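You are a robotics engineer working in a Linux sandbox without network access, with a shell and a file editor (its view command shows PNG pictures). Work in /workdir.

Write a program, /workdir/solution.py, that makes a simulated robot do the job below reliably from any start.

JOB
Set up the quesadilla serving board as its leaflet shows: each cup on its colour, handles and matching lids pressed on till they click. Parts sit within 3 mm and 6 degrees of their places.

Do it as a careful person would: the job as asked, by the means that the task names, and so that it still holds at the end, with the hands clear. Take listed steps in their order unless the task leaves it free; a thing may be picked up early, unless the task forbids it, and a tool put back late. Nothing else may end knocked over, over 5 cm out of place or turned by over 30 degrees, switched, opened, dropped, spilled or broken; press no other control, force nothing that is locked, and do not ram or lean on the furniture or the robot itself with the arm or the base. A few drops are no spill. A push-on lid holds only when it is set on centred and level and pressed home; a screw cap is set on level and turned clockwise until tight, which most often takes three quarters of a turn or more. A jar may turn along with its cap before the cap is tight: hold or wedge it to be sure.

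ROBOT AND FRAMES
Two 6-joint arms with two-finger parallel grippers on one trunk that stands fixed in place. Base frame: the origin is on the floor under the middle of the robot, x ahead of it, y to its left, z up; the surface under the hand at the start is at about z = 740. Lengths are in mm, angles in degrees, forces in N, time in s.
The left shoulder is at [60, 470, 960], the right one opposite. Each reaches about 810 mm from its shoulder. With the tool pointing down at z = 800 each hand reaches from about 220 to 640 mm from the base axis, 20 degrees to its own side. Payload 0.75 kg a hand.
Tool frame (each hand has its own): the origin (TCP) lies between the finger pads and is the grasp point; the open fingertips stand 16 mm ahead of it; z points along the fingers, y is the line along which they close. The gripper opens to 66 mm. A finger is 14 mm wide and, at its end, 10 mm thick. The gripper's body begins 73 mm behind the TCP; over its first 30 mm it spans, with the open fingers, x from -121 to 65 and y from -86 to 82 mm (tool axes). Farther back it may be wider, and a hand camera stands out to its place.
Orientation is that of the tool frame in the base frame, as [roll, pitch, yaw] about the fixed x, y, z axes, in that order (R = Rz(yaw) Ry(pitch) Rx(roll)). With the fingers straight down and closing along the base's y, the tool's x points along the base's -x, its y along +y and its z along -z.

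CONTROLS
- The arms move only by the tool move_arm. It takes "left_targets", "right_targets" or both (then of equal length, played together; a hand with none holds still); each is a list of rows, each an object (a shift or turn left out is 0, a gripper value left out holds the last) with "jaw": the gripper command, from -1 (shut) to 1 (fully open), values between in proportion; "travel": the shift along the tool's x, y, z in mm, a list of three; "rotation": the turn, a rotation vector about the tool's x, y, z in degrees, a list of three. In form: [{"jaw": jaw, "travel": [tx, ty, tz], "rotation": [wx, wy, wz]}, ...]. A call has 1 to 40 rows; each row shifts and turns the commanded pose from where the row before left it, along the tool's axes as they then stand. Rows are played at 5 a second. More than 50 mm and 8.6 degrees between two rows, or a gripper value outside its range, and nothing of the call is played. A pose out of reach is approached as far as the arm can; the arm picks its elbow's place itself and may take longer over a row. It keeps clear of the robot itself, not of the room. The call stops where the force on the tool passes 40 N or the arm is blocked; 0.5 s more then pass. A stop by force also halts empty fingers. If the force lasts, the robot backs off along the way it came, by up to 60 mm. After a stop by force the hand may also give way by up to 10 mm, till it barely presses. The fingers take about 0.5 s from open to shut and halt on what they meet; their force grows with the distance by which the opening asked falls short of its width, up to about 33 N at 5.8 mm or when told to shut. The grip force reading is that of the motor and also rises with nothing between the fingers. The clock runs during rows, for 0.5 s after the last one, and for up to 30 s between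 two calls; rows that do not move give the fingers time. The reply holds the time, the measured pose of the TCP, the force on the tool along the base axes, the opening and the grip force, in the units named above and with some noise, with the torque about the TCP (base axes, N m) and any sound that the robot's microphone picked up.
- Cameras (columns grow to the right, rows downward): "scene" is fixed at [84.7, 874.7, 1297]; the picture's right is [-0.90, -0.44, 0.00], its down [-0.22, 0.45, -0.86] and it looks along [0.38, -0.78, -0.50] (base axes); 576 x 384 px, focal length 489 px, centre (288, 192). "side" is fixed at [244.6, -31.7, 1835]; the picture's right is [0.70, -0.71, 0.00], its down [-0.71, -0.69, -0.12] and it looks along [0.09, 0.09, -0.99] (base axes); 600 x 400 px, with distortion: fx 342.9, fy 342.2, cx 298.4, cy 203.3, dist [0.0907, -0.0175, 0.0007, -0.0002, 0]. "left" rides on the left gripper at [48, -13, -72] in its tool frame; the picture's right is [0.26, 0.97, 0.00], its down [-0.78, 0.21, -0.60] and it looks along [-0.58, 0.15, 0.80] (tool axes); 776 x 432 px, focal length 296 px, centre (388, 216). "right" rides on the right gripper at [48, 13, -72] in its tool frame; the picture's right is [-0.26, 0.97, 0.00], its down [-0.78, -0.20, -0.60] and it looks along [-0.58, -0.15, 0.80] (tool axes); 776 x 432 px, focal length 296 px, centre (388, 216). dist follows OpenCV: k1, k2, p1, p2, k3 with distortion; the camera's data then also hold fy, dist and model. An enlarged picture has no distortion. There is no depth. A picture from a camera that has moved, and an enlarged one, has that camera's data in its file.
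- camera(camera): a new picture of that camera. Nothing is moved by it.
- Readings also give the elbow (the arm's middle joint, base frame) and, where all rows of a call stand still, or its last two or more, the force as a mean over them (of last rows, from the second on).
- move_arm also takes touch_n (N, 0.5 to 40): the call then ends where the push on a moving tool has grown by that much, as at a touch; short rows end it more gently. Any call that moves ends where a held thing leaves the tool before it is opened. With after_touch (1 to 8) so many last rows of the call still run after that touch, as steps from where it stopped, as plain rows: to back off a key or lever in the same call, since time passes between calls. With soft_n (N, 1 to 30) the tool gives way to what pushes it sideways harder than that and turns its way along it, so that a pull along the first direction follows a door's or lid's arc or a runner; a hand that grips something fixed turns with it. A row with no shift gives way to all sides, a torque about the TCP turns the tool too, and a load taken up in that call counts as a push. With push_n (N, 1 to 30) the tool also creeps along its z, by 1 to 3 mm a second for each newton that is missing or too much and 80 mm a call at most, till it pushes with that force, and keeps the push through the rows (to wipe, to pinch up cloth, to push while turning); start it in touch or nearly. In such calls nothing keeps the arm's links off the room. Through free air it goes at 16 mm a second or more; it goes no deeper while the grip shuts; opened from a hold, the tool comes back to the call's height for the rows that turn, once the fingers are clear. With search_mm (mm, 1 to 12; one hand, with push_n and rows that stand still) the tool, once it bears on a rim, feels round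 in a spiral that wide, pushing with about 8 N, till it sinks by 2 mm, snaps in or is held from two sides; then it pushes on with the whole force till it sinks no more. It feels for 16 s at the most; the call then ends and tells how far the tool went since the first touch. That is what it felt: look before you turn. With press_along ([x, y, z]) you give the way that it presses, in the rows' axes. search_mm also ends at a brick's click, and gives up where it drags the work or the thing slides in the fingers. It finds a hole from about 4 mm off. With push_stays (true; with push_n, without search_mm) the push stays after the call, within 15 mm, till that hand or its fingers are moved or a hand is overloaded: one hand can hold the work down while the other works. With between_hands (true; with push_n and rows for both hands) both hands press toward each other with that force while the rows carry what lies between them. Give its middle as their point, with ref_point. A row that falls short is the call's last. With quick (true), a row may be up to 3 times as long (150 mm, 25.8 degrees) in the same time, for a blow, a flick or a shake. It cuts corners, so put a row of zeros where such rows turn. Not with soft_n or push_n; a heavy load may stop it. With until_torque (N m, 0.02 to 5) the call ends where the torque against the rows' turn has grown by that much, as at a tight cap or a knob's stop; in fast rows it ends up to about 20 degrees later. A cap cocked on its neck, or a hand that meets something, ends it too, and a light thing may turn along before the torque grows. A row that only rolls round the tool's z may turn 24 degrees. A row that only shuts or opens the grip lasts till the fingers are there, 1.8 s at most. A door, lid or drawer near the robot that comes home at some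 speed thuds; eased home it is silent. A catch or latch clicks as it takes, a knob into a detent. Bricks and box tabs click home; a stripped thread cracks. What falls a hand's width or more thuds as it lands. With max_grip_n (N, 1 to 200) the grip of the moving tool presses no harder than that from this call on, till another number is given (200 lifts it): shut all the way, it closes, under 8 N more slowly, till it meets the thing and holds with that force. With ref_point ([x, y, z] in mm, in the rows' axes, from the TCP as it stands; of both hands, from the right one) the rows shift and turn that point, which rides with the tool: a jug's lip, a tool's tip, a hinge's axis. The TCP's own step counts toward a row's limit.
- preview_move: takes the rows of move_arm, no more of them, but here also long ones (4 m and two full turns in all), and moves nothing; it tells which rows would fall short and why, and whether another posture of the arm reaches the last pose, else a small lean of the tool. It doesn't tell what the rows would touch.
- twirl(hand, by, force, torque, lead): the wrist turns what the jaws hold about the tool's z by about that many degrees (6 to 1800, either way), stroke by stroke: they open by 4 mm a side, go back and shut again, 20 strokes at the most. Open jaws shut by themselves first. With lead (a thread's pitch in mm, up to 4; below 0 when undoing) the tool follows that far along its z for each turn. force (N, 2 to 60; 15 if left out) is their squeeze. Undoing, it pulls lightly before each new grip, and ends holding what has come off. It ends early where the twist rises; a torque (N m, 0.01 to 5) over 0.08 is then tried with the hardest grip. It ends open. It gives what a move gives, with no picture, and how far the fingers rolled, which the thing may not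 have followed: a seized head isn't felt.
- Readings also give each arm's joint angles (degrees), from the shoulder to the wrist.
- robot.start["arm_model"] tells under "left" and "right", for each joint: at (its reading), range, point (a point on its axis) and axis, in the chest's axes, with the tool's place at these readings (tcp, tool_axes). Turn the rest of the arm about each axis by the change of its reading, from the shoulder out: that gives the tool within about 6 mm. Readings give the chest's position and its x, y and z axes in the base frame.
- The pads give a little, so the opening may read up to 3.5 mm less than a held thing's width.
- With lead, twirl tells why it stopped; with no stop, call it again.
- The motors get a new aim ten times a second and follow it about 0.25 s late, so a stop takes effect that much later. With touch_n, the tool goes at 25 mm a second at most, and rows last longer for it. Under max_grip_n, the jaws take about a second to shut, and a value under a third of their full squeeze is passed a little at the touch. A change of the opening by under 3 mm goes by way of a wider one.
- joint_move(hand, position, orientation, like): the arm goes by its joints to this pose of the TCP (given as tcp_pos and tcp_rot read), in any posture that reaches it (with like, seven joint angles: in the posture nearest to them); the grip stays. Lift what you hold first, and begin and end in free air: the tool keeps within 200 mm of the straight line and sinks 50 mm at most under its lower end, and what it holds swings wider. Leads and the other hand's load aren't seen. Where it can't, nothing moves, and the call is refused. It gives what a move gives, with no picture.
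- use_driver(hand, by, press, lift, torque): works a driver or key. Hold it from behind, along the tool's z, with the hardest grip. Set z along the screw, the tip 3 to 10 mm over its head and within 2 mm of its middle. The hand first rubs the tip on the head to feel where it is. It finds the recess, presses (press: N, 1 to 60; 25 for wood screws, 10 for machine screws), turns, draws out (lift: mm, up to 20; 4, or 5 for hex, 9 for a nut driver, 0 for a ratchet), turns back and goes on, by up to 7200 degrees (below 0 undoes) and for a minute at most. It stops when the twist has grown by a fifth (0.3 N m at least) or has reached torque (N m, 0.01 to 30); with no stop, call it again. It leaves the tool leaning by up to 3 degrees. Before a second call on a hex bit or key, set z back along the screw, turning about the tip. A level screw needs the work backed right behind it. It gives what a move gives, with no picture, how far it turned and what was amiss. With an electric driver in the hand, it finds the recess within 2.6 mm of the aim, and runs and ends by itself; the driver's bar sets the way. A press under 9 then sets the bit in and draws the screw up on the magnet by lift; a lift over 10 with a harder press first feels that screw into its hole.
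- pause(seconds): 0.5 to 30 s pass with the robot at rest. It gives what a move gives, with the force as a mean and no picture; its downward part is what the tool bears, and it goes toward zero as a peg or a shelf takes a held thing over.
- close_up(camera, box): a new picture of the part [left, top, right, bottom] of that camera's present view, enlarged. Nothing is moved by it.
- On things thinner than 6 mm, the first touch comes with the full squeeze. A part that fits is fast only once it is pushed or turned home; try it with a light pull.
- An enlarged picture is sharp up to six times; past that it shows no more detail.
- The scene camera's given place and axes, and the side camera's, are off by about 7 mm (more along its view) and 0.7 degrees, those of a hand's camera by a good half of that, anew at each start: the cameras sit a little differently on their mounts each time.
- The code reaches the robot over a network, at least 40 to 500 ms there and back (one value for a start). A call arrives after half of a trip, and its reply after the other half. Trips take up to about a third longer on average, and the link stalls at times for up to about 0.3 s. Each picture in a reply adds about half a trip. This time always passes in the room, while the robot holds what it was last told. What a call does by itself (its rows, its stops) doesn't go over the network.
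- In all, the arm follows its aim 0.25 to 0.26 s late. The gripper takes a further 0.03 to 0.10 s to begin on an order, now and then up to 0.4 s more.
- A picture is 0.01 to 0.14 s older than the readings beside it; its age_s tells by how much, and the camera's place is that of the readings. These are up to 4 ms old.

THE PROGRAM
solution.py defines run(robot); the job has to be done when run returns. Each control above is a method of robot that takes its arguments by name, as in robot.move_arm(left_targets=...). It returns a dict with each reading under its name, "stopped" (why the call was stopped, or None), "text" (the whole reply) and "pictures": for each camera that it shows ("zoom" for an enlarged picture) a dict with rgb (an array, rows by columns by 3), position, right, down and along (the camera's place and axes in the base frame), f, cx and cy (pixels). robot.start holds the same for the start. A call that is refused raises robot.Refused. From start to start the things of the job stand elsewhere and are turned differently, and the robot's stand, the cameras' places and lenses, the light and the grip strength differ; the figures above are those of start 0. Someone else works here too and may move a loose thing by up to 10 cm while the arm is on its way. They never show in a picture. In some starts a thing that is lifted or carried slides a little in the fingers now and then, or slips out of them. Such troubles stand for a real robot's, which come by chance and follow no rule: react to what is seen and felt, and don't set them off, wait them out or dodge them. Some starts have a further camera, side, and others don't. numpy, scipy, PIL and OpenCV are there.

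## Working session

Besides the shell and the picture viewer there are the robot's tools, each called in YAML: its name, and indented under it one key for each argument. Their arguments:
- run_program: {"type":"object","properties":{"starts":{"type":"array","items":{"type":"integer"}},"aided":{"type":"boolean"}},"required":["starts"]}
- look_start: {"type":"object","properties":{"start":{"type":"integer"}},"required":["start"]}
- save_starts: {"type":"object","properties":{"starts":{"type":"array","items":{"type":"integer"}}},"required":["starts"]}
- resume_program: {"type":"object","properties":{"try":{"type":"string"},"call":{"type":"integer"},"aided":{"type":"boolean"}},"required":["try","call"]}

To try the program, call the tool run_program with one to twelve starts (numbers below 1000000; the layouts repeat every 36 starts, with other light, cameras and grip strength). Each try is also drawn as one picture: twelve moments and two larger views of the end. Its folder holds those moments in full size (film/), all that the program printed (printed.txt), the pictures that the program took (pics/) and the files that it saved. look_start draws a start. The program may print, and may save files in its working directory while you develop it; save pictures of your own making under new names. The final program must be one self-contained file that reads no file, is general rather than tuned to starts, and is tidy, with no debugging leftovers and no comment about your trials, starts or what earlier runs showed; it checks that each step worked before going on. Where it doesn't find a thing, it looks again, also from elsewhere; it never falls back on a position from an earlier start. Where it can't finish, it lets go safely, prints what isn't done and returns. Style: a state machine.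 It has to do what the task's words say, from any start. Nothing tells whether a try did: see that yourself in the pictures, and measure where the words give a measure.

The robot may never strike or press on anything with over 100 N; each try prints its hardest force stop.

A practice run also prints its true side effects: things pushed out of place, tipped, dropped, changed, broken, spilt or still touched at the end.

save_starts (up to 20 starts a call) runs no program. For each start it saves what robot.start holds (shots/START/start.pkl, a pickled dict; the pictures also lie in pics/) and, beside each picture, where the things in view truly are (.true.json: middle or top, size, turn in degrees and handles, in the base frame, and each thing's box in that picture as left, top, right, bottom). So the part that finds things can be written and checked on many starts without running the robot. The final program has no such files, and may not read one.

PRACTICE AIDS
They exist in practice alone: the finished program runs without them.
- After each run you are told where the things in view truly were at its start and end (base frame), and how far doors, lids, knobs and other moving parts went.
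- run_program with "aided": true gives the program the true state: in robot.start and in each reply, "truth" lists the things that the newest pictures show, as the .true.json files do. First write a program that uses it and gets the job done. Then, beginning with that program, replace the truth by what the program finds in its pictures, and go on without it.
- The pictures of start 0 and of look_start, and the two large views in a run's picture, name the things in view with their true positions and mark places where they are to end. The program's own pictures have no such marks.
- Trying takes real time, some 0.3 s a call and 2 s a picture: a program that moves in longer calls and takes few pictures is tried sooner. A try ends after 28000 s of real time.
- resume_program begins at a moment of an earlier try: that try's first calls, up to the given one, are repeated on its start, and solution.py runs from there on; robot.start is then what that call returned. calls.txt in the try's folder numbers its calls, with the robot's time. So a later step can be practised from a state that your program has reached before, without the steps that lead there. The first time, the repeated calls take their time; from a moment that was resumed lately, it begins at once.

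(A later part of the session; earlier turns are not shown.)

```bash
cd /workdir/dev; cat p4_arm.py p5_plan.py
```

```text
# ---------------------------------------------------------------- moving an arm

LIMITS = np.array([[-100, -75, 18.5, -150, 12, -170], [100, 80, 160, 150, 120, 170]], float)
WIDE_OPEN = 66.0
CLEAR_Z = 848.0


class Trouble(Exception):
    """A step did not go as it should."""


def within_limits(q, slack=0.0):
    return bool((q > LIMITS[0] - slack).all() and (q < LIMITS[1] + slack).all())


def can_reach(hand, T):
    return norm(wrist(hand, T)) < REACH and within_limits(inverse(hand, T))


def drawn_in(hand, T, spare=0.0):
    """The pose, drawn level toward the shoulder as far as is needed to reach it."""
    w = wrist(hand, T)
    room = np.sqrt(max((REACH - spare) ** 2 - w[2] ** 2, 1.0))
    return shift(*(w[:2] * min(0.0, room / norm(w[:2]) - 1))) @ T


def heading(hand, point):
    way = np.asarray(point, float) - SHOULDER[hand]
    return np.arctan2(way[1], way[0]) / RAD


def parked(hand):
    point = (340, 500 * SIDE[hand], 1030)
    return flat(*point, heading(hand, point)) @ pose(DOWN)


def peering(hand, point, distance, yaw=0.0, lean=0.0):
    """A pose from which the hand's camera sees a point, clear of the fingers. The line of sight is turned
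    by yaw from the arm's heading and leans by lean, and also outward as far as the arm needs."""
    sight = turn(2, yaw) @ turn(1, -lean) @ pose(DOWN) @ shift(z=-distance) @ turn(1, 14) @ shift(*-nominal_mount(hand)[:3, 3])
    for outward in range(0, 60, 3):
        T = flat(*point, heading(hand, point)) @ turn(1, -outward) @ sight
        if can_reach(hand, T):
            return T
    return None


def line(A, B, step, twist=0.0):
    """Poses from after A up to B. The twist is the part of the turn that is made about the upright."""
    rest = rotvec(inv(A) @ turn(2, -twist) @ B)
    count = int(max(1, np.ceil(max(norm(B[:3, 3] - A[:3, 3]) / step, (abs(twist) + norm(rest)) / (0.2 * step)))))
    return [pose(turn(2, twist * t)[:3, :3] @ A[:3, :3] @ rot(rest * t), A[:3, 3] + t * (B[:3, 3] - A[:3, 3]))
            for t in np.arange(1, count + 1) / count]


def swing(hand, A, B, step):
    """A way from A to B that keeps a held part upright, or else one on which all joints turn evenly."""
    qa, qb = inverse(hand, A), inverse(hand, B)
    near = (qb[0] - qa[0]) - (qb[5] - qa[5])
    D = B[:3, :3] @ A[:3, :3].T
    twist = np.arctan2(D[1, 0] - D[0, 1], D[0, 0] + D[1, 1]) / RAD
    twist += 360 * round((near - twist) / 360)
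    way = [drawn_in(hand, T, -4.0) for T in line(A, B, step, twist)]
    joints = np.array([qa] + [inverse(hand, T) for T in way])
    if within_limits(joints, 3.5) and np.abs(np.diff(joints, axis=0)).max() < 30:
        return way
    return [forward(hand, q) for q in np.linspace(qa, qb, len(way) + 2)[1:]]


class Arm:
    """One arm. Poses given to it are true ones. Its joints stick, so each is commanded ahead of where it
    is to come to rest, by a lead that depends on the way it moves; a trim takes up the rest."""

    LEADS = np.array([[-0.15, 0.0, -0.7, -0.15, -0.25, -0.2], [0.15, -0.35, -0.05, 0.2, 0.25, 0.2]])
    SLACK = np.array([0.08, 0.5, 0.25, 0.15, 0.15, 0.15])
    LAG_AFTER_PUSH = np.array([0, -0.4, -0.8, 0, 0, 0])
    located = True

    def __init__(self, robot, hand):
        self.robot, self.hand, self.calibration = robot, hand, Calibration(hand)
        self.rising, self.lifting_lead, self.trim = np.ones(6, bool), -2.3, np.zeros(3)
        self.bias, self.load = np.zeros(3), None
        self.take(robot.start)
        self.command, self.anchored = self.reading, False

    def take(self, reply):
        self.reply, self.opening = reply, reply[self.hand + "_opening"]
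        turned = Rotation.from_euler("xyz", reply[self.hand + "_tcp_rot"], degrees=True).as_matrix()
        self.reading = pose(turned, reply[self.hand + "_tcp_pos"] + self.bias)

    @property
    def tool(self):
        return self.calibration.true(self.reading)

    T = tool

    def look(self):
        self.picture = self.robot.camera(camera=self.hand)["pictures"][self.hand]
        view = self.calibration.view(self.picture, fingers(round(self.opening)))
        self.bias = self.bias + np.clip(0.2 * (view.reading - self.reading)[:3, 3], -0.05, 0.05)
        self.reading = view.reading
        return view

    def play(self, rows, **options):
        """Plays rows; returns why they were cut short, if they were."""
        for first in range(0, len(rows), 40):
            self.take(self.robot.move_arm(**{self.hand + "_targets": rows[first:first + 40]}, **options))
            stopped = self.reply["stopped"] or ("out of reach" if "out of reach" in self.reply["text"] else None)
            if stopped or "push_n" in options:
                self.command = forward(self.hand, inverse(self.hand, self.reading) + self.LAG_AFTER_PUSH)
                self.trim, self.anchored = np.zeros(3), False
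                return stopped
        return None

    def follow(self, poses, rest=1, jaws=None, learn=True, **options):
        """Moves through the poses, one in each row."""
        q, rows = inverse(self.hand, self.reading), []
        first = q[1]
        for T in poses:
            aim = self.calibration.reading(T)
            target = inverse(self.hand, aim)
            self.rising = np.where(np.abs(target - q) > self.SLACK, target > q, self.rising)
            q = np.where((target > q) == self.rising, target, q)
            lead = np.where(self.rising, self.LEADS[1], self.LEADS[0])
            lever = norm(wrist(self.hand, aim)[:2]) / 500
            lead[1] += 0.0 if self.rising[1] else self.lifting_lead * lever
            for command in line(self.command, shift(*self.trim) @ forward(self.hand, target + lead), 42.0):
                step, self.command = offset(self.command, command), command
                rows.append({"travel": step[:3].tolist(), "rotation": step[3:].tolist()})
        if jaws is not None:
            rows[0]["jaw"] = jaw_value(jaws)
        stopped = self.play(rows + [{}] * rest, **options)
        if stopped or norm((aim - self.reading)[:3, 3]) > 35:
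            raise Trouble(f"the {self.hand} arm did not get there: {stopped or 'it is held back'}")
        reached = inverse(self.hand, self.reading)[1]
        if learn and self.rising[1]:
            self.trim = np.clip(self.trim + 0.6 * (aim - self.reading)[:3, 3], -12, 12)
        elif learn and reached < first - 1:
            self.lifting_lead += 0.4 * np.clip(target[1] - reached, -1, 1)

    def move(self, T, step, **options):
        self.follow(line(self.tool, T, step), **options)

    def settle(self, T, within):
        """Comes down to a pose, and corrects itself till it is that near to it, without rising again."""
        for _ in range(4):
            self.move(T, 2.5)
            too_high = (self.tool - T)[2, 3]
            if apart(self.tool, T) < within and too_high < within + 0.7:
                break
            T = shift(z=min(0.0, too_high - 0.3)) @ T

    def lift(self, height):
        """Goes straight up, gently at first."""
        A = self.tool
        self.move(shift(z=8) @ A, 3, learn=False)
        self.trim[:2] += 0.7 * np.clip((A - self.tool)[:2, 3], -5, 5)
        self.follow(line(shift(z=8) @ A, shift(z=18) @ A, 5) + line(shift(z=18) @ A, shift(z=height) @ A, 10), learn=self.anchored)

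    def press(self, force, **options):
        """Pushes straight down; tells whether a click was heard."""
        self.play([{}] * (3 if options else 8), push_n=force, press_along=(-UP @ self.tool[:3, :3]).tolist(), **options)
        return self.clicked()

    def clicked(self):
        return any("snap" in line_ or "click" in line_ for line_ in self.reply["text"].splitlines() if line_.startswith("heard"))

    def holds(self, kind):
        return max(kind.width - 4, 1.0) < self.opening < kind.width + 2.5

    def travel(self, T, jaws=None):
        """Goes to a pose, over all that stands on the table."""
        points = np.vstack([FINGER_WEDGE] + [solid.corners for solid in HAND_BODY]
                           + ([apply(self.load.local, self.load.kind.shape.corners)] if self.load else []))

        def raised(P):
            return drawn_in(self.hand, shift(z=max(0.0, CLEAR_Z - apply(P, points)[:, 2].min())) @ P, -4.0)

        A, step = self.tool, 30.0 if self.load else 40.0
        up, over = raised(A), raised(T)
        if not self.anchored:
            self.follow(line(A, up, step), learn=False)
            self.anchor()
            A = up = self.tool
        across = [raised(P) for P in swing(self.hand, up, over, step)]
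        self.follow(line(A, up, step) + across + [over] + line(over, T, 0.7 * step), rest=2, jaws=jaws)

    def anchor(self):
        """Makes the commanded pose known again."""
        self.command = drawn_in(self.hand, self.command, 3.0)
        angles = Rotation.from_matrix(self.command[:3, :3]).as_euler("xyz", degrees=True)
        self.take(self.robot.joint_move(hand=self.hand, position=self.command[:3, 3].tolist(), orientation=angles.tolist(),
                                        like=list(self.reply[self.hand + "_joint angles"])))
        self.trim, self.anchored = np.zeros(3), True

    def set_jaws(self, opening, squeeze=200.0):
        self.play([{"jaw": jaw_value(opening)}, {}], max_grip_n=squeeze)


def jaw_value(opening):
    return float(np.clip(2 * opening / WIDE_OPEN - 1, -1, 1))


# ---------------------------------------------------------------- planning grips

class Room:
    """The things as obstacles for the hand."""

    def __init__(self, things):
        self.cloud = np.vstack([apply(thing.T, thing.kind.shape.skin) for thing in things])
        self.slabs = [(thing.kind.shape.solids[0], inv(thing.T)) for thing in things if thing.kind in (BOARD, RACK)]

    def gap(self, solids, points, corners):
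        gaps = [solid.depth(points).min(initial=99.0) for solid in solids] + [corners[:, 2].min() - TABLE_Z]
        return min(gaps + [slab_.depth(apply(back, corners)).min() for slab_, back in self.slabs])

    def crowding(self, T, opening):
        """A cost for how near the fingers and the hand's body come to things."""
        points = apply(inv(T), self.cloud[np.linalg.norm(self.cloud - T[:3, 3], axis=1) < 190])
        mirrored = np.c_[points[:, 0], np.abs(points[:, 1]) - opening / 2, points[:, 2]]
        finger = self.gap(FINGER, mirrored[np.abs(points[:, 0]) < 45], apply(T, fingers(round(opening)).corners))
        corners = apply(T, np.vstack([solid.corners for solid in HAND_BODY]))
        body = self.gap(HAND_BODY, points[points[:, 2] < -45], corners)
        if finger < 0.5 or body < 3:
            return np.inf
        at_leaflet = (corners[:, 0] - 0.3 * (corners[:, 2] - TABLE_Z)).max() - 700
        return (6 * ramp(finger, 6, 0) ** 2 + 6 * ramp(body, 16, 2) ** 2 + 8 * ramp(at_leaflet, 0, 50) ** 2
                + 3 * ramp(corners[:, 2].min(), 785, 755))


Grip = collections.namedtuple("Grip", "cost pose opening")
Carry = collections.namedtuple("Carry", "cost hand grip held")
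NO_GRIP, NO_CARRY = Grip(np.inf, None, None), Carry(np.inf, None, None, None)
PADS = shift(*FINGERTIP - (0, 0, 7))


def grip_on(kind, lean, twist=0.0):
    """A way to grip a part, with the tool's pose in the part's frame. The tool leans about the line along
    which the jaws close. If it is also twisted about the upright, the closing jaws turn the part that much."""
    G = flat(0, 0, kind.grip_z, twist) @ turn(1, -lean) @ pose(DOWN) @ inv(PADS)
    return Grip(2.0 * bool(twist) + (twist / 18) ** 2, G, kind.width + kind.spare + 0.6 * abs(twist))


def letting_go(kind, held):
    return Grip(0.0, held, kind.width + 0.6 * kind.spare)


def looking(T, near):
    """Where the tool halts to look at what it is to grip at pose T."""
    up, back = (14, 18) if near else (20, 50)
    return shift(z=up) @ T @ shift(z=-back)


def strain(hand, T):
    """A cost for how near to its limits the arm comes at a pose and while lifting from it."""
    if not (can_reach(hand, T) and can_reach(hand, shift(z=45) @ T)
            and within_limits(inverse(hand, drawn_in(hand, shift(z=105) @ T)), 3.0)):
        return np.inf
    q = inverse(hand, T)
    return 3 * ramp(norm(wrist(hand, T)), 540, REACH) ** 2 + (q[5] / 150) ** 4 + (q[3] / 110) ** 4 + ramp(q[4], 40, 12)


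def stance(room, hand, kind, T, grips, leaving):
    """The cheapest of the grips on a part that is at a pose; the part's symmetry adds more of them."""
    options = [Grip(cost + strain(hand, T @ turn(2, yaw) @ G), turn(2, yaw) @ G, opening)
               for cost, G, opening in grips for yaw in kind.turns]
    best = NO_GRIP
    for cost, G, opening in sorted(options, key=lambda option: option.cost):
        if cost >= best.cost:
            break
        cost += room.crowding(T @ G, opening)
        if cost < best.cost and not leaving:
            cost += 0.5 * sum(room.crowding(looking(T @ G, near), WIDE_OPEN) for near in (True, False))
        if cost < best.cost:
            best = Grip(cost, G, opening)
    return best


def plan_carry(room, kind, source, target, twists=(0,), limit=np.inf):
    """The cheapest way for one hand to take a part from one pose to another."""
    best = NO_CARRY
    for lean in sorted(range(0 if kind.round else -56, 57, 8), key=abs):
        base, held = (lean / 25) ** 2, grip_on(kind, lean).pose
        for hand in HANDS:
            if base < min(best.cost, limit):
                cost = base + stance(room, hand, kind, target, [letting_go(kind, held)], True).cost
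                if cost < min(best.cost, limit):
                    grip = stance(room, hand, kind, source, [grip_on(kind, lean, twist) for twist in twists], False)
                    if cost + grip.cost < min(best.cost, limit):
                        best = Carry(cost + grip.cost, hand, grip, held)
    return best


def twists_of(world, part):
    """How far a part can be turned where it stands."""
    if part.carrier or part.kind.round:
        return (0,)
    return [0] + [twist for twist in (12, -12, 24, -24, 36, -36, 48, -48) if world.is_free(part, part.T @ turn(2, twist))]


def plan_move(world, parts, goal, stops):
    """Which of the parts to take, how, and where to: to the goal, or first to a stop from which it can be passed on."""
    board, kind = world.board.T, goal.kind
    best, cost = (None, None, None), np.inf
    rooms = {part: Room(world.things(part)) for part in parts}
    for part in parts:
        carry = plan_carry(rooms[part], kind, part.T, board @ goal.local, twists_of(world, part), cost)
        if carry.cost < cost:
            best, cost = (part, carry, goal), carry.cost
    for part in (part for part in parts if part.carrier is not world.board or cost == np.inf):
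        for stop in stops if cost > 9 else ():
            onward = plan_carry(rooms[part], kind, board @ stop.local, board @ goal.local, limit=cost - 5)
            if onward.hand:
                carry = plan_carry(rooms[part], kind, part.T, board @ stop.local, twists_of(world, part), cost - 5 - onward.cost)
                if carry.hand:
                    best, cost = (part, carry, stop), carry.cost + onward.cost + 5
    return best
```

```bash
cd /workdir/dev; cat p6_world.py; sed -n 1,330p p7_job.py
```

```text
# ---------------------------------------------------------------- what is known of the table

def upright(T, z):
    return flat(T[0, 3], T[1, 3], z, yaw_of(T))


class World:
    """The board, the rack and the parts, as far as they have been found."""

    def __init__(self):
        self.board, self.rack = Thing(BOARD), Thing(RACK)
        self.parts = [Thing(kind, local, self.rack) for kind, local in RACK_SEATS]
        self.parts += [Thing(kind) for step in LEAFLET_STEPS for kind, _ in step if kind.colour]
        self.board_yaw, self.mistaken = 0.0, []

    def things(self, *left_out):
        return [thing for thing in [self.board, self.rack] + self.parts if thing.located and thing not in left_out]

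    def missing(self):
        return [thing for thing in [self.board, self.rack] + self.parts if thing.local is None]

    def riders(self, thing):
        return [part for part in self.parts if part.carrier is thing]

    def shape(self, thing):
        """A thing's shape, together with all that stands in it."""
        return Group([(thing.kind.shape, np.eye(4))] + [(part.kind.shape, part.local) for part in self.riders(thing)])

    def blockers(self, thing, T):
        return [(other.kind.shape, other.T) for other in self.things(thing, *self.riders(thing)) if apart(other.T, T) < 260]

    def fit(self, views, thing, T, sigma):
        return track(views, self.shape(thing), T, sigma, self.blockers(thing, T))

    def fit_standing(self, view, thing, T, shifted, turned):
        """Fits a thing that stands on the table, allowing for what the calibration leaves."""
        T = upright(T, BOARD_Z if thing is self.board else TABLE_Z + 2 * (thing.kind is QUESADILLA))
        own = np.diag([shifted, shifted, 2.0 * (thing.kind is QUESADILLA), 0, 0, 0 if thing.kind.round else turned])
        spread = np.hstack([own, about(view.tool, T, [0, 0, 1.0, 0.2, 0.2, 0])])
        return self.fit([view], thing, T, spread[:, spread.any(0)])

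    def candidates(self, views, plan, thing):
        if thing is self.board:
            outline = BOARD.shape.marks[BOARD.shape.marks[:, 12] == 0.5]
            yaws = self.board_yaw + np.arange(-45, 46, 3)
            return [(1.0, T) for view in views for _, T in sweep_board(view, plan, yaws, outline)]
        wanted = sum(other.kind is thing.kind for other in self.parts)
        return sweep_colour(views, plan, thing.kind, 4 * wanted + 5) if thing.kind.colour else []

    def spot(self, views, plan, thing):
        """The likeliest poses of a thing in the views, each with its merit, best first."""
        found = []
        for score, T in self.candidates(views, plan, thing):
            near = best_views(views, self.shape(thing), T, 2) if score > 0.15 and self.is_free(thing, T) else []
            fits = [self.fit_standing(view, thing, T, 5, 5) for view in near]
            fits = [fit for fit in fits if fit.seen > 15]
            if fits:
                agreed = len(fits) == 2 and apart(fits[0].T, fits[1].T) < 8
                merit = np.mean([fit.support for fit in fits]) * min(1.0, 0.5 + score) * (1.0 if agreed else 0.8)
                doubted = any(kind is thing.kind and apart(place, T) < 25 for kind, place in self.mistaken)
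                found.append((merit - 0.15 * doubted, fits[0].T))
        return sorted(found, key=lambda item: -item[0])

    def find(self, views, plan):
        """Looks for all missing things in the views. Returns places that are worth a closer look."""
        hints, spotted = [], {}
        for thing in self.missing():
            if thing.kind not in spotted:
                spotted[thing.kind] = self.spot(views, plan, thing)
            free = [(merit, T) for merit, T in spotted[thing.kind] if self.is_free(thing, T)]
            if free and free[0][0] > 0.52:
                thing.put(free[0][1])
            else:
                hints += [T[:3, 3] for merit, T in free[:2] if merit > 0.28]
        return hints

    def is_free(self, thing, T, *left_out):
        """Whether a thing at this pose would keep clear of the known ones."""
        corners = thing.kind.shape.corners
        core = apply(T, np.vstack([scale * corners + (1 - scale) * corners.mean(0) for scale in (0.2, 0.6)]))
        return not any(solid.depth(apply(inv(other.T), core)).min() < 0
                       for other in self.things(thing, *self.riders(thing), *left_out) for solid in other.kind.shape.solids)


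# ---------------------------------------------------------------- the job

State = enum.Enum("State", "CALIBRATE SURVEY CHOOSE SEARCH APPROACH GRASP ALIGN INSERT RELEASE CHECK RECOVER INSPECT FINISH DONE")
TRIES, SETBACKS = 8, 60
FOUND = 0.45
CALIBRATION_SIGHTS = ((230, -50, 5), (220, 0, 35), (200, 100, 15), (210, 45, 28), (190, 10, 12))
SURVEY_SIGHTS = ((620, 70, 0), (640, 270, 0), (480, 290, 0), (330, 270, 0), (430, 250, 90))


class Job:
    """The state machine. Each state is a method that returns the next state."""

    def __init__(self, robot):
        self.robot, self.world = robot, World()
        self.arms = {hand: Arm(robot, hand) for hand in HANDS}
        self.arm = self.arms["right"]
        self.seats = [Seat(kind, local, n) for n, step in enumerate(LEAFLET_STEPS) for kind, local in step]
        self.pictures, self.hints = [], []
        self.goal = self.seat = self.part = self.carry = self.aim = None
        self.calibrated = self.unchecked = False
        self.setbacks = self.inspections = 0

    def run(self):
        state = State.CALIBRATE
        while state is not State.DONE:
            try:
                state = self.step(state)
            except (Trouble, self.robot.Refused) as trouble:
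                print(f"{state.name}: {trouble}")
                self.setbacks += 1
                state = State.DONE if state is State.FINISH else State.RECOVER if self.setbacks < SETBACKS else State.FINISH

    def step(self, state):
        return getattr(self, state.name.lower())()

    # ---- looking

    def use(self, hand):
        """Makes room for one arm by parking the other."""
        if self.arm.hand != hand:
            self.arm.travel(parked(self.arm.hand))
        self.arm = self.arms[hand]
        return self.arm

    def peer(self, point, distance, yaw=0.0, lean=0.0):
        """A view of a point from the hand in use, if it can reach a place for that."""
        arm = self.arm
        T = peering(arm.hand, point, distance, yaw, lean)
        if T is None:
            return None
        arm.travel(T, None if arm.load else WIDE_OPEN)
        view = arm.look()
        view.blockers += [(arm.load.kind.shape, arm.load.T)] if arm.load else []
        return view

    def lose(self, thing):
        """Gives up what is known of a thing's place, and looks there first."""
        self.hints.insert(0, thing.T[:3, 3])
        if thing is self.world.board:
            self.world.board_yaw = yaw_of(thing.T)
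        thing.carrier = thing.local = None

    def refit(self, thing, view, shifted, turned):
        """Corrects the pose of a thing on the table by a view, or finds that it has gone."""
        fit = self.world.fit_standing(view, thing, thing.T, shifted, turned)
        if fit.support < FOUND:
            self.world.mistaken.append((thing.kind, thing.T))
            self.lose(thing)
            raise Trouble(f"the {thing.kind.title} is not where it was")
        thing.put(fit.T)

    def refit_load(self, view):
        """Finds how the held part sits between the fingers now."""
        part, fits = self.arm.load, []
        for slide in (1.0, 5.0):
            spread = about(view.tool @ PADS, part.T, [slide, 0.4, slide, 1.0, 1.4 * slide, 0.8])
            spread[5] *= not part.kind.round
            fits.append(self.world.fit([view], part, part.T, spread))
        fit = fits[fits[1].support > fits[0].support + 0.08]
        if fit.support > 0.35:
            part.put(fit.T, self.arm)

    # ---- finding the things

    def calibrate(self):
        """Finds the board and, by views of it from many sides, where each hand truly is."""
        self.pictures, sightings, board = [], [], None
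        for arm in self.arms.values():
            arm.anchor()
        for hand in HANDS:
            arm, side = self.use(hand), SIDE[hand]
            first = (400, (40, 160, -80)[self.setbacks % 3], BOARD_Z) if board is None else board[:3, 3]
            for yaw in (45, -20, 90):
                if self.peer(first, 320, yaw * side, 14) and arm.calibration.fit_mount(arm.picture, round(arm.opening)):
                    break
            view = arm.calibration.view(arm.picture, fingers(round(arm.opening)))
            if board is None:
                board = sweep_board(view, Plan(200, 640, -340, 340, 3.0), np.arange(0, 360, 4), BOARD.shape.marks)[0][1]
            board = self.sight_board(view, board, sightings)
            for x, y, yaw in SURVEY_SIGHTS:
                point = (x, board[1, 3] + y * side - 40 * (side < 0), TABLE_Z)
                if self.peer(point, 300, yaw * side - heading(hand, point), 8 * (x > 600)):
                    self.pictures.append((arm, arm.picture))
        self.world.board.put(board)
        self.calibrated = True
        return State.SURVEY

    def sight_board(self, view, board, sightings):
        """Adds the sightings of the arm in use, beginning with the given view; returns the board's pose."""
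        arm, count, misses = self.arm, 0, 0
        for sight in (None,) + CALIBRATION_SIGHTS:
            view = self.peer(board[:3, 3], sight[0], sight[1] * SIDE[arm.hand], sight[2]) if sight else view
            if view:
                self.pictures.append((arm, arm.picture))
                spread = np.array([8, 8, 8, 2.5, 2.5, 2.5]) * (0.4 if count else 1)
                fit = track([view], BOARD.shape, board, about(view.tool, board, spread))
                if fit.support < 0.6:
                    misses += 1
                else:
                    sightings.append(Sighting(arm.calibration, view, fit))
                    board, misfit = calibrate([each.calibration for each in self.arms.values()], sightings, board)
                    count += 1
            if misses > 1 or count and misfit.max() > 3:
                raise Trouble("the views of the board do not agree")
        if count < 3:
            raise Trouble(f"the {arm.hand} hand sees too little of the board")
        return board

    def survey(self):
        """Finds the parts in the pictures taken so far."""
        views = [arm.calibration.view(picture, fingers(round(WIDE_OPEN))) for arm, picture in self.pictures]
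        middle = self.world.board.T[1, 3]
        self.hints = self.world.find(views, Plan(220, 780, middle - 540, middle + 440, 3.0))
        return State.CHOOSE

    def search(self):
        """Looks for the missing things at the next likely place."""
        x, y = self.hints.pop(0)[:2]
        if not self.arm.load and y * SIDE[self.arm.hand] < (-110 if x < 520 else -30):
            self.use("left" if y > 0 else "right")
        views = [self.peer((x, y, TABLE_Z), 330, yaw, 10) for yaw in (-50, 50)]
        views = [view for view in views if view]
        if views:
            self.world.find(views, Plan(max(x - 260, 200), min(x + 260, 780), y - 260, y + 260, 3.0))
        return State.CHOOSE

    def comb(self):
        """Plans a search of the whole table."""
        places = [np.array([x, y]) for x in (370, 600) for y in range(-540, 541, 180)]
        self.hints = sorted(places, key=lambda place: (place[1] * SIDE[self.arm.hand] < 0, abs(place[1])))

    # ---- deciding

    def choose(self):
        """Decides which part goes where next, and by which hand."""
        world = self.world
        if not world.missing():
            self.hints = []
        if self.hints:
            return State.SEARCH
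        if self.arm.load:
            return self.go_on_with_load()
        if self.unchecked and world.board.located:
            return State.CHECK
        due = [seat for seat in self.seats if not seat.part and seat.tries < TRIES and not self.lacks_cup(seat)]
        if not due:
            return State.INSPECT
        due = [seat for seat in due if seat.step == due[0].step]
        seated = [seat.part for seat in self.seats]
        loose = [part for part in world.things(*seated) if any(part.kind is seat.kind for seat in due)]
        ready = [seat for seat in due if any(part.kind is seat.kind for part in loose)]
        if not ready or not world.board.located:
            for seat in due:
                seat.tries += TRIES // 2
            self.comb()
            return State.CHOOSE
        gaps = {seat: [apart(world.board.T @ seat.local, part.T) for part in loose] for seat in ready}
        self.goal = goal = max(ready, key=lambda seat: (seat.tries > 0 and min(gaps[seat]) < 12, sum(gaps[seat])))
        loose = [part for part in loose if part.kind is goal.kind]
        loose = [part for part in loose if apart(part.T, world.board.T @ goal.local) < 12] or loose
        self.part, self.carry, self.seat = plan_move(world, loose, goal, self.stops(goal))
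        if self.part is None:
            raise Trouble(f"no way found to bring a {goal.kind.title} to its place")
        return State.APPROACH

    def cup_under(self, seat):
        return next(other for other in self.seats if other.kind is CUPS[seat.kind.colour]).part

    def lacks_cup(self, seat):
        return seat.kind.name == "lid" and not self.cup_under(seat)

    def stops(self, goal):
        """Free places where a part can be put down on its way to the goal."""
        kind, board, stops = goal.kind, self.world.board, []
        if kind in (DIVIDER, SPOON, QUESADILLA):
            stops += [seat for seat in self.seats if seat.kind is kind and seat is not goal]
        if kind.colour:
            stops += [Seat(kind, flat(u, v, 0, yaw)) for u, v in ((-85, -72), (-85, 72), (-40, -72), (-40, 72))
                      for yaw in ((0,) if kind is not HANDLE else (0, 30, -30))]
        return [stop for stop in stops if self.world.is_free(Thing(kind), board.T @ stop.local, board)]

    def delivery(self, seat):
        """The grip with which the held part can be brought to a seat."""
        part = self.arm.load
        return stance(Room(self.world.things(part)), self.arm.hand, part.kind, self.world.board.T @ seat.local,
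                      [letting_go(part.kind, inv(part.local))], True)

    def go_on_with_load(self):
        """Goes on with the held part; if its place can't be reached, it is put down at a stop."""
        if not self.world.board.located:
            self.goal.tries += TRIES // 2
            self.comb()
            return State.CHOOSE if self.goal.tries < TRIES else State.FINISH
        for seat in ([self.seat] if self.goal.tries < TRIES else []) + self.stops(self.goal):
            grip = self.delivery(seat)
            if grip is not NO_GRIP:
                self.seat, self.aim = seat, seat.local @ shift(seat.correction) @ grip.pose @ self.arm.load.local
                return State.ALIGN
        return State.FINISH

    # ---- taking a part

    def approach(self):
        """Goes over the part, and makes sure of its pose from far and from near."""
        part, arm, grip = self.part, self.use(self.carry.hand), self.carry.grip.pose
        planned = part.T
        arm.travel(looking(part.T @ grip, False), WIDE_OPEN)
        for near in (False, True):
            if near:
                arm.move(looking(part.T @ grip, True), 14, rest=2)
            view = arm.look()
            self.refit(part.carrier or part, view, *((1.5, 1.2) if near else (5, 4)))
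            if part.carrier is self.world.board:
                fit = self.world.fit([view], part, part.T, [2, 2, 0, 0, 0, 0 if part.kind.round else 2])
                part.put(fit.T, part.carrier)
            if apart(part.T, planned) > 12:
                return State.CHOOSE
        return State.GRASP

    def grasp(self):
        arm, part, grip = self.arm, self.part, self.carry.grip
        kind, T = part.kind, part.T @ grip.pose
        arm.move(shift(z=12) @ T @ shift(z=-8), 4, jaws=grip.opening, rest=2)
        arm.move(shift(z=5) @ T, 6)
        arm.settle(T, 1.8)
        slid = offset(grip.pose, inv(part.T) @ arm.tool)
        if norm(slid[:3]) > 5:
            raise Trouble(f"the hand does not get to the {kind.title}")
        arm.set_jaws(0, kind.squeeze)
        if not arm.holds(kind):
            arm.play([{}] * 5)
        if not arm.holds(kind):
            self.lose(part)
            raise Trouble(f"the fingers missed the {kind.title}")
        arm.load, part.carrier, part.local = part, arm, inv(nudge(self.carry.held, slid * (1, 0, 1, 0, 1, 0)))
        arm.lift(45)
        if not arm.holds(kind):
            raise Trouble(f"the {kind.title} has left the fingers")
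        return State.CHOOSE

    # ---- placing it

    def target(self):
        """The pose that the part is to have."""
        T = self.world.board.T @ self.aim
        if self.seat.depth and self.seat.kind.name == "lid":
            T[:2, 3] = self.cup_under(self.seat).T[:2, 3]
        return T

    def above(self, height):
        """The tool's pose that holds the part so high over its place."""
        return shift(z=height) @ self.target() @ inv(self.arm.load.local)

    def height(self):
        return self.arm.load.T[2, 3] - self.target()[2, 3]

    def sight(self, shifted, turned):
        """Measures the held part and its place in one picture."""
        arm, world = self.arm, self.world
        if not arm.holds(arm.load.kind):
            raise Trouble(f"the {arm.load.kind.title} has left the fingers")
        view = arm.look()
        self.refit_load(view)
        self.refit(world.board, view, shifted, turned)
        if self.seat.depth and self.seat.kind.name == "lid":
            cup = self.cup_under(self.seat)
            fit = world.fit([view], cup, cup.T, [0.7, 0.7, 0, 0, 0, 0])
            if fit.support > FOUND and fit.seen > 15:
                cup.put(fit.T, world.board)

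    def align(self):
        """Carries the part over its place and brings it in line with it."""
        arm, board, depth = self.arm, self.world.board, self.seat.depth
        top = apply(board.T, self.world.shape(board).corners)[:, 2].max()
        arm.travel(self.above(max(top + 8 - self.target()[2, 3], depth + 26)))
        self.sight(3, 2)
        arm.move(self.above(depth + 11), 8)
        self.sight(1, 0.6)
        arm.move(self.above(depth + 6), 3)
        return State.INSERT

    def insert(self):
        """Lowers the part into its place and, if it is of that sort, presses it home."""
        kind = self.seat.kind
        if self.seat.depth and kind.clicks:
            self.press_on()
        elif self.seat.depth and kind in (DIVIDER, SPOON):
            self.push_in()
        else:
            self.set_down()
        if not -9 < self.height() < 4:
            raise Trouble(f"the {kind.title} does not go down into its place")
        return State.RELEASE

    def enter(self):
        """Lowers the part till it is just in its seat, or rests lightly on the rim."""
        self.arm.settle(self.above(self.seat.depth + 3), 1.0)
        self.arm.move(self.above(self.seat.depth - 3.5), 1.5, learn=False)

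    def feel(self, force):
        return self.arm.press(force, search_mm=3 + min(self.goal.tries, 4) / 2)

    def push_in(self):
        self.enter()
        self.arm.press(3)
        if self.height() > 4:
            self.feel(7)
```

```bash
cd /workdir/dev; sed -n 326,440p p7_job.py; echo ------; cat x1.py; echo -----; cat lg.sh; echo ----; cat mo.py; echo ---; cat snaps.py; echo; cat tworld.py; cat build.py
```

```text
        self.enter()
        self.arm.press(3)
        if self.height() > 4:
            self.feel(7)

    def press_on(self):
        arm = self.arm
        self.enter()
        clicked = arm.clicked() or self.feel(14)
        if not clicked and self.height() < 3 and apart(arm.load.T, self.target()) < 3:
            clicked = arm.press(22)
        if not clicked:
            raise Trouble(f"the {self.seat.kind.title} did not click")

    def set_down(self):
        arm, depth = self.arm, self.seat.depth
        if depth:
            arm.settle(self.above(depth + 3), 1.3)
        if depth > 20:
            arm.move(self.above(13), 4)
            self.sight(0.7, 0.4)
        arm.move(self.above(4), 2.5)
        arm.settle(self.above(1), 0.9)
        if self.height() > 3.5:
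            arm.press(3)
        if self.height() > 3.5:
            self.feel(6)

    def release(self):
        arm, part, seat = self.arm, self.arm.load, self.seat
        arm.set_jaws(letting_go(part.kind, None).opening)
        part.put(self.target(), self.world.board)
        arm.load, self.unchecked, T = None, True, arm.tool
        if seat is self.goal and part.kind.clicks:
            seat.part = part
        arm.lift(32)
        arm.move(looking(T, False), 15, jaws=WIDE_OPEN, rest=2, learn=False)
        return State.CHECK

    # ---- checking

    def check(self):
        """Looks whether the part has stayed where it was put."""
        part, seat, arm = self.part, self.seat, self.arm
        view, point = None, part.T[:3, 3]
        if part.kind is QUESADILLA or arm.tool[2, 3] > point[2] + 150 or apart(arm.tool, part.T) > 70:
            view = self.peer(point, 190, -heading(arm.hand, point))
        view = view or arm.look()
        self.refit(self.world.board, view, 2, 1)
        self.unchecked = False
        if not self.measure(view, part) and not seat.part:
            self.lose(part)
            raise Trouble(f"the {part.kind.title} has not stayed where it was put")
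        if seat is self.goal and not seat.part:
            if self.is_in_place(part, seat):
                seat.part = part
            else:
                seat.tries += 1
                seat.correction -= 0.7 * offset(seat.local, part.local)[0] * (part.kind is QUESADILLA)
        return State.CHOOSE

    def measure(self, view, part):
        """Corrects the pose of a part on the board; tells whether it was seen there."""
        tilt = 1.5 * (part.kind is SPOON)
        shifted = 3.0 if part.kind is QUESADILLA else 1.5 if part.kind.round else 0.8
        fit = self.world.fit([view], part, part.T, [shifted, shifted, 0.5, tilt, tilt, 0 if part.kind.round else 2.5])
        if fit.support > FOUND:
            part.put(fit.T, self.world.board)
        return fit.support > 0.35

    def is_in_place(self, part, seat):
        """Whether a part is well within its bounds. After many tries, merely within them will do."""
        error = min((offset(seat.local @ turn(2, yaw), part.local) for yaw in (0, 180)), key=lambda e: norm(e[3:]))
        bound = 3.0 if seat.tries > 3 or part.kind is not QUESADILLA else 2.0
        return norm(error[:2]) < bound and (part.kind.round or norm(error[3:]) < 2 * bound)

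    def recover(self):
        """After a setback: gets the hand clear, and notes a part that it has lost."""
        arm, part = self.arm, self.arm.load
        if self.goal:
            self.goal.tries += 1
        arm.play([{}] * 2)
        if part and not arm.holds(part.kind):
            self.lose(part)
            arm.load = None
        if not arm.load and arm.opening < WIDE_OPEN - 8:
            arm.set_jaws(arm.opening + 8)
        arm.anchored = False
        if arm.tool[2, 3] < CLEAR_Z + 20:
            arm.lift(40)
        return State.CHOOSE if self.calibrated else State.CALIBRATE

    def inspect(self):
        return State.FINISH

    def finish(self):
        """Puts down what is still held, takes the hands away and tells what isn't done."""
        arm = self.arm
        for seat in self.seats:
            if not seat.part:
                print(f"Not done: a {seat.kind.title} is not in its place.")
        if arm.load:
            for _ in range(4):
                arm.press(3)
            arm.set_jaws(arm.opening + 12)
            arm.load = None
            arm.lift(40)
        arm.travel(parked(arm.hand))
        return State.DONE


def run(robot):
    Job(robot).run()
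------
import rec, devlog
def run(robot):
    robot=rec.Recorder(robot); say=devlog.hook(globals(),robot); J=Job(robot); J.run(); print(robot.n,'calls',round(robot.t))
-----
#!/bin/bash
# lg.sh RUN [from to]: short log, or the full log between two call numbers
d=$(ls -d /workdir/runs/$1*|head -1)
if [ -z "$2" ]; then grep -e '=====' -e 'play push' -e '!!' -e 'RELEASE' -e heard -e 'out of reach' -e checked -e 'spot' $d/log.txt | sed -e 's/ | stopped in row . (.* hand)//' -e 's/play push_n=/P/' -e 's/ search_mm=/s/' -e 's/ grip [0-9.]*//' -e 's/the \(left\|right\) went:/went/' -e 's/  */ /g' | cut -c1-170
else awk -v a=$2 -v b=$3 '$1>=a && $1<=b' $d/log.txt | sed 's/  */ /g' | cut -c1-220; fi
----
import sys,cv2,dbg
d=sys.argv[1]; ids=[int(x) for x in sys.argv[2].split(',')]; cols=int(sys.argv[3]) if len(sys.argv)>3 else 2; s=float(sys.argv[4]) if len(sys.argv)>4 else 1
dbg.grid([cv2.imread(f'{d}/dbg/{i:03d}.jpg') for i in ids],cols,s=s)
---
"views of a run with the things as believed then"
import pickle, rec, sol as S, numpy as np
KINDS={k.title:k for k in [S.BOARD,S.RACK,S.HANDLE,S.DIVIDER,S.SPOON,S.QUESADILLA,*S.CUPS.values(),*S.LIDS.values()]}
class Run:
        s.snaps=[]
        with open(path+'/snaps.pkl','rb') as f:
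            try:
                while True: s.snaps.append(pickle.load(f))
            except EOFError: pass
        s.calls=[c for c in rec.load(path) if not isinstance(c[2],str)]; s.by={x['n']:x for x in s.snaps}
        s.cal={x['hand']:x['cal'] for x in s.snaps}
    def picture(s,x): return rec.unpack(s.calls[x['n']][2])['pictures'][x['hand']]
    def view(s,x):
        C=S.Calibration(x['hand']); C.values,C.mount=s.cal[x['hand']] if x['state']=='CALIBRATE' else x['cal']
        return C.view(s.picture(x),S.fingers(round(x['op'])))
    def world(s,x):
        W=S.World(); allt=[W.board,W.rack]+W.parts
        for t,(name,T,c) in zip(allt,x['things']):
            t.carrier=t.local=None
            if T is not None: t.put(T,{'board':W.board,'rack':W.rack}.get(c))
            t.where=c
        return W,allt

import sys,time; sys.path.insert(0,'/workdir/dev')
from sol import *; import data, sol as S
np.set_printoptions(suppress=True,precision=1,linewidth=200)
def world(s):
    T=data.truth(s); b=[t for t in T if 'board' in t['name']][0]; W=World()
    W.board.put(flat(*b['centre'][:2],764,b['yaw']))
    d=np.array([t['centre'][:2]+[t['yaw']] for t in T if t['name']=='divider']).mean(0)
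    W.rack.put(flat(d[0],d[1],740,d[2]))
    def put(kind,T): next(p for p in W.parts if p.kind is kind and p.local is None).put(T)
    for t in T:
        if t['name']=='toasted quesadilla': put(QUESADILLA,flat(*t['centre'][:2],t['foot_top_z'][0],t['yaw']+90))
        for n,c in (('salsa','red'),('sour','white'),('guac','green')):
            if t['name'].startswith(n): put(CUPS[c],flat(*t['centre'][:2],740))
    return W
class R: start={h+k:v for h in HANDS for k,v in (('_opening',66),('_tcp_rot',[180,0,180]),('_tcp_pos',np.array([400,0,1000.])))}
if __name__=='__main__':
  for s in map(int,sys.argv[1:]):
    J=Job(R); J.world=W=world(s); t=time.time(); out=[]
    W.missing=lambda:[]
    while True:
        due=[x for x in J.seats if not x.part and x.tries<TRIES]
        if not due: break
        if not any(p.kind is due[0].kind and p.local is not None and p not in [x.part for x in J.seats] for p in W.parts):
            p=next(p for p in W.parts if p.kind is due[0].kind and p.local is None); p.put(W.board.T@due[0].local,W.board); due[0].part=p; continue
        try: J.choose()
        except Trouble as e: out.append(J.goal.kind.name[0]+'--'); J.goal.tries=99; continue
        c=J.carry; k=J.part.kind; A=J.part.T@c.grip.pose
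        J.arm=J.arms[c.hand]; J.arm.load=J.part; J.part.carrier=J.arm; J.part.local=inv(c.held); g=J.delivery(J.seat); J.arm.load=None
        B=W.board.T@J.seat.local@g.pose
        a,b=(drawn_in(c.hand,shift(z=100)@P,-4) for P in (A,B)); way=swing(c.hand,a,b,30)
        tilt=max(lean_of(P@inv(c.held)) for P in way)
        out.append('%s%s%d/%.0f%s%s%s'%(k.name[0].upper(),c.hand[0],180-lean_of(c.held),c.cost,'t%.0f'%((c.grip.opening-k.width-k.spare)/.6) if c.grip.opening>k.width+k.spare else '','>' if J.seat is not J.goal else '','~%d'%tilt if tilt>1 else ''))
        J.part.put(W.board.T@J.seat.local,W.board)
        if J.seat is J.goal: J.seat.part=J.part
    print(s,W.board.T[:2,3],' '.join(out),'%.0fs'%(time.time()-t),flush=True)
import glob,sys
src=''.join(open(f).read() for f in sorted(glob.glob('/workdir/dev/p[0-9]_*.py')))
open('/workdir/dev/sol.py','w').write(src)
if len(sys.argv)>1:
    foot='' if sys.argv[1]=='final' else '\n\nimport sys; sys.path.insert(0,"/workdir/dev")\n'+open('/workdir/dev/'+sys.argv[1]).read()
    open('/workdir/solution.py','w').write(src+foot)
print(len(src.splitlines()),'lines')
```

```bash
cd /workdir; ls runs; ls runs/016_start15; cd dev; ./lg.sh 016_start15 2>/dev/null | tail -150 | cut -c1-220
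```

```text
002_start4
003_start4
004_start4
005_start14
005_start4
005_start6
006_start6
007_start4
008_start0
008_start13
008_start9
009_start13
009_start9
010_start9
011_start9
012_start9
013_start9
014_start0
015_start2
016_start15
calls.txt
dbg
film
film.png
log.txt
pics
printed.txt
rec.pkl
snaps.pkl
solution.py
48 spot rack 0.78(387,286,-94) 0.78(387,286,-94) 0.45(361,264,175) 0.23(246,293,88) 0.14(254,304,78)
48 spot handle 0.89(461,-276,2) 0.69(577,40,65) 0.62(576,40,64) 0.62(576,40,64) 0.59(442,-277,2) 0.55(489,-274,2) 0.14(554,-2,62)
48 spot red cup 0.82(607,-125,0) 0.72(607,-125,0) 0.61(607,-125,0) 0.47(607,-125,0) 0.34(538,-367,0) 0.27(537,-369,0) 0.27(538,-366,0)
48 spot white cup 0.79(473,-189,0) 0.30(294,-278,0) 0.24(719,61,0) 0.18(732,-54,0) 0.18(471,-481,0) 0.13(751,204,0) 0.12(312,-481,0)
48 spot green cup 0.83(377,-347,0) 0.64(377,-347,0) 0.38(610,-283,0) 0.31(607,-281,0) 0.29(610,-283,0) 0.29(603,-285,0) 0.28(608,-285,0)
48 spot red lid 0.92(542,-373,0) 0.80(542,-374,0) 0.71(542,-374,0) 0.67(542,-374,0) 0.64(542,-373,0) 0.25(774,-153,0)
48 spot white lid 0.91(292,-278,0) 0.25(763,-176,0) 0.23(321,-496,0) 0.23(415,-435,0) 0.22(753,216,0) 0.20(463,-497,0) 0.19(752,-35,0)
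48 spot green lid 0.92(614,-281,0) 0.80(614,-281,0) 0.74(614,-281,0) 0.69(615,-281,0) 0.69(614,-281,0)
48 spot quesadilla 0.77(532,321,5) 0.59(644,80,88) 0.58(613,172,175) 0.51(666,253,82) 0.50(544,322,4) 0.35(495,317,5) 0.31(643,99,103)
53 spot quesadilla 0.50(666,254,82) 0.32(665,269,93) 0.27(644,216,46) 0.24(657,223,64) 0.24(662,284,106) 0.19(648,230,46) 0.13(654,308,120)
57 spot quesadilla 0.50(665,253,82) 0.35(663,240,73) 0.31(654,218,62) 0.28(662,285,107) 0.21(656,299,118)
57 ===== handle from [ 461.8 -276.2 739.9] to [-40.0 -72.0] RELAY right cost 0.9 lean 16 open 32
75 -- RELEASE height 1.3 off [0.2 0.7]
80 checked handle [-0.1 0.5 0.0 0.0 0.0 -1.4] NOT OK
80 ===== handle from [331.3 67.3 764.2] to [143.0 0.0] right cost 0.5 lean 16 open 32
99 P14s3.0 [ 407.2 -115.6 807.9] op 12.9 F [-2.9 -2.0 3.6] went [-0.6, 0.5, -10.8] | heard: snap: sank
99 -- RELEASE height -1.4 off [0.4 0.8]
104 checked handle [-0.0 -0.1 -0.1 -0.0 -0.0 -0.5] ok
104 ===== handle from [577.6 40.8 739.6] to [-143.0 0.0] left cost 10.3 lean 32 open 54
126 P14s3.0 [407.2 171.3 805.0] op 12.9 F [-3.6 2.8 1.4] went [-0.3, 0.2, -0.8] | heard: snap: sank
126 -- RELEASE height -0.3 off [-0.7 0.0]
131 checked handle [-0.3 0.1 0.0 -0.0 0.0 0.4] ok
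131 ===== divider from [382.9 227.0 745.4] to [4.0 0.0] left cost 0.3 lean 8 open 18
151 P3 [410.0 24.0 799.4] op 5.0 F [-1.6 -0.6 9.3] 
151 -- RELEASE height 0.0 off [-0.3 -0.6]
156 checked divider [-0.3 0.4 -0.0 0.0 -0.0 0.0] ok
156 ===== divider from [390.4 317.9 746.2] to [-25.0 0.0] left cost 0.0 lean 0 open 18
177 P3 [408.1 53.8 792.5] op 4.9 F [ 1.0 0.0 10.5] 
177 -- RELEASE height -1.1 off [-0.3 -0.0]
182 checked divider [-0.5 0.3 -0.1 -0.0 -0.0 0.0] ok
182 ===== divider from [388.0 287.3 746.2] to [-54.0 0.0] left cost 0.0 lean 0 open 18
203 P3 [407.9 83.2 791.0] op 4.7 F [-3.2 1.9 11.4] 
203 -- RELEASE height -1.1 off [0.1 0.3]
208 checked divider [-0.2 -0.1 -0.1 0.0 0.0 0.0] ok
208 ===== divider from [385.9 257.7 745.8] to [-83.0 0.0] left cost 0.0 lean 0 open 18
229 P3 [406.8 111.4 802.5] op 5.0 F [-5.1 4.0 5.4] 
230 P7s3.0 [406.6 112.1 792.0] op 5.0 F [ 1.3 -0.2 6.1] went [-0.3, 0.5, -10.4]: sank
230 -- RELEASE height -0.9 off [-0.0 -0.3]
235 checked divider [-0.3 -0.1 -0.0 0.0 0.0 0.1] ok
235 ===== divider from [392.1 347.2 746.1] to [-112.0 0.0] left cost 0.1 lean 0 open 18
256 P3 [407.2 140.6 794.1] op 5.0 F [-0.6 1.5 6.8] 
256 -- RELEASE height -0.7 off [-0.0 -0.3]
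261 checked divider [-0.2 -0.2 -0.1 0.0 0.0 0.1] ok
261 ===== red cup from [ 607.4 -125.1 739.5] to [ 54.0 -63.0] right cost 1.6 lean 24 open 66
285 -- RELEASE height 0.3 off [ 1.1 -0.2]
290 checked red cup [ 0.4 -0.5 -0.4 -0.0 -0.0 105.0] ok
290 ===== white cup from [ 473.5 -189.8 740.4] to [54.0 0.0] right cost 0.1 lean 8 open 66
309 -- RELEASE height 0.6 off [-0.1 -0.6]
314 checked white cup [ 0.3 -0.4 0.2 -0.0 -0.0 135.0] ok
314 ===== green cup from [ 377.5 -347.3 739.4] to [54.0 63.0] right cost 0.9 lean 16 open 66
339 P3 [474.2 -16.5 800.6] op 51.1 F [1.7 2.5 1.6] 
340 P6s3.0 [474.8 -16.7 793.8] op 51.2 F [6.5 6.6 8.0] went [-0.5, -1.2, -6.2]
340 -- RELEASE height 1.2 off [7.5 9.2]
345 checked green cup [ 0.7 -1.4 0.1 0.0 0.0 135.0] ok
345 ===== red lid from [ 542.3 -374.0 739.9] to [ 54.0 -63.0] right cost 0.0 lean 0 open 34
365 P14s3.0 [344.7 -22.4 809.9] op 16.3 F [-2.6 -4.9 -0.2] went [-0.2, -0.3, -1.0] | heard: snap: sank
365 -- RELEASE height -0.3 off [1.6 1.7]
370 checked red lid [ -1.1 0.8 0.3 0.0 -0.0 150.0] ok
370 ===== white lid from [ 292.5 -278.7 739.9] to [54.0 0.0] right cost 0.7 lean 8 open 34
390 P14s3.0 [408.2 -23.9 812.0] op 16.3 F [-2.5 -2.8 3.4] went [-0.1, 0.2, -1.0] | heard: snap: sank
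390 -- RELEASE height 0.8 off [1.4 1.6]
395 checked white lid [ -0.1 0.3 0.5 0.0 0.0 120.0] ok
395 ===== green lid from [ 614.5 -281.9 740.0] to [54.0 63.0] right cost 0.7 lean 16 open 34
414 move r 1 [469.9 -24.5 819.9] err [-0.4 -0.3 -1.8] 0.1 Fz 7.7 op 16.4 heard: snap
416 P14s3.0 [473.0 -22.1 811.9] op 16.4 F [1.7 4.0 5.7] went [2.6, 2.3, -6.0]: sank
416 !! INSERT: the green lid did not click
431 P14s3.5 [476.3 -18.4 814.1] op 16.3 F [-1.6 4.3 13.9] went [5.5, 3.4, -4.4]
431 !! INSERT: the green lid did not click
444 P14s4.0 [467.4 -25.8 812.7] op 16.3 F [0.8 5.6 7.5] went [-2.4, -3.6, 0.9]
445 P22 [470.5 -23.0 811.1] op 16.3 F [-6.1 -3.1 24.0] 
445 !! INSERT: the green lid did not click
448 !! RECOVER: the right arm did not get there: it is held back
451 !! RECOVER: the right arm did not get there: it is held back
463 move r 1 [469.4 -21.9 817.3] err [-1.1 -0.2 1.3] 0.1 Fz 4.5 op 16.0 right hand out of reach, approached as far as the arm can: row 1 (row 1: joint 2 at its end (1 is 
463 !! INSERT: the right arm did not get there: out of reach
466 move r 5 [468.2 -22.1 858.6] err [ -1.7 -2.2 -31.2] 0.7 Fz -1.7 op 16.0 right hand out of reach, approached as far as the arm can: row 2 (row 2: joint 2 at its end (1
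466 !! RECOVER: the right arm did not get there: out of reach
469 !! Not done: a green lid is not in its place.
469 !! Not done: a spoon is not in its place.
469 !! Not done: a spoon is not in its place.
469 !! Not done: a spoon is not in its place.
469 !! Not done: a quesadilla is not in its place.
469 !! Not done: a quesadilla is not in its place.
469 !! Not done: a quesadilla is not in its place.
469 !! Not done: a quesadilla is not in its place.
470 P3 [466.4 -28.2 850.2] op 16.0 F [10.2 11.3 -2.0] 
471 P3 [467.3 -28.2 829.6] op 16.0 F [ 7.1 7.1 -1.3] 
472 P3 [470.5 -25.4 818.7] op 16.0 F [ 9.6 11.4 4.5] 
473 P3 [470.9 -25.0 818.7] op 16.0 F [ 1.4 -0.2 2.4] 
479 !! 479 calls 821
```

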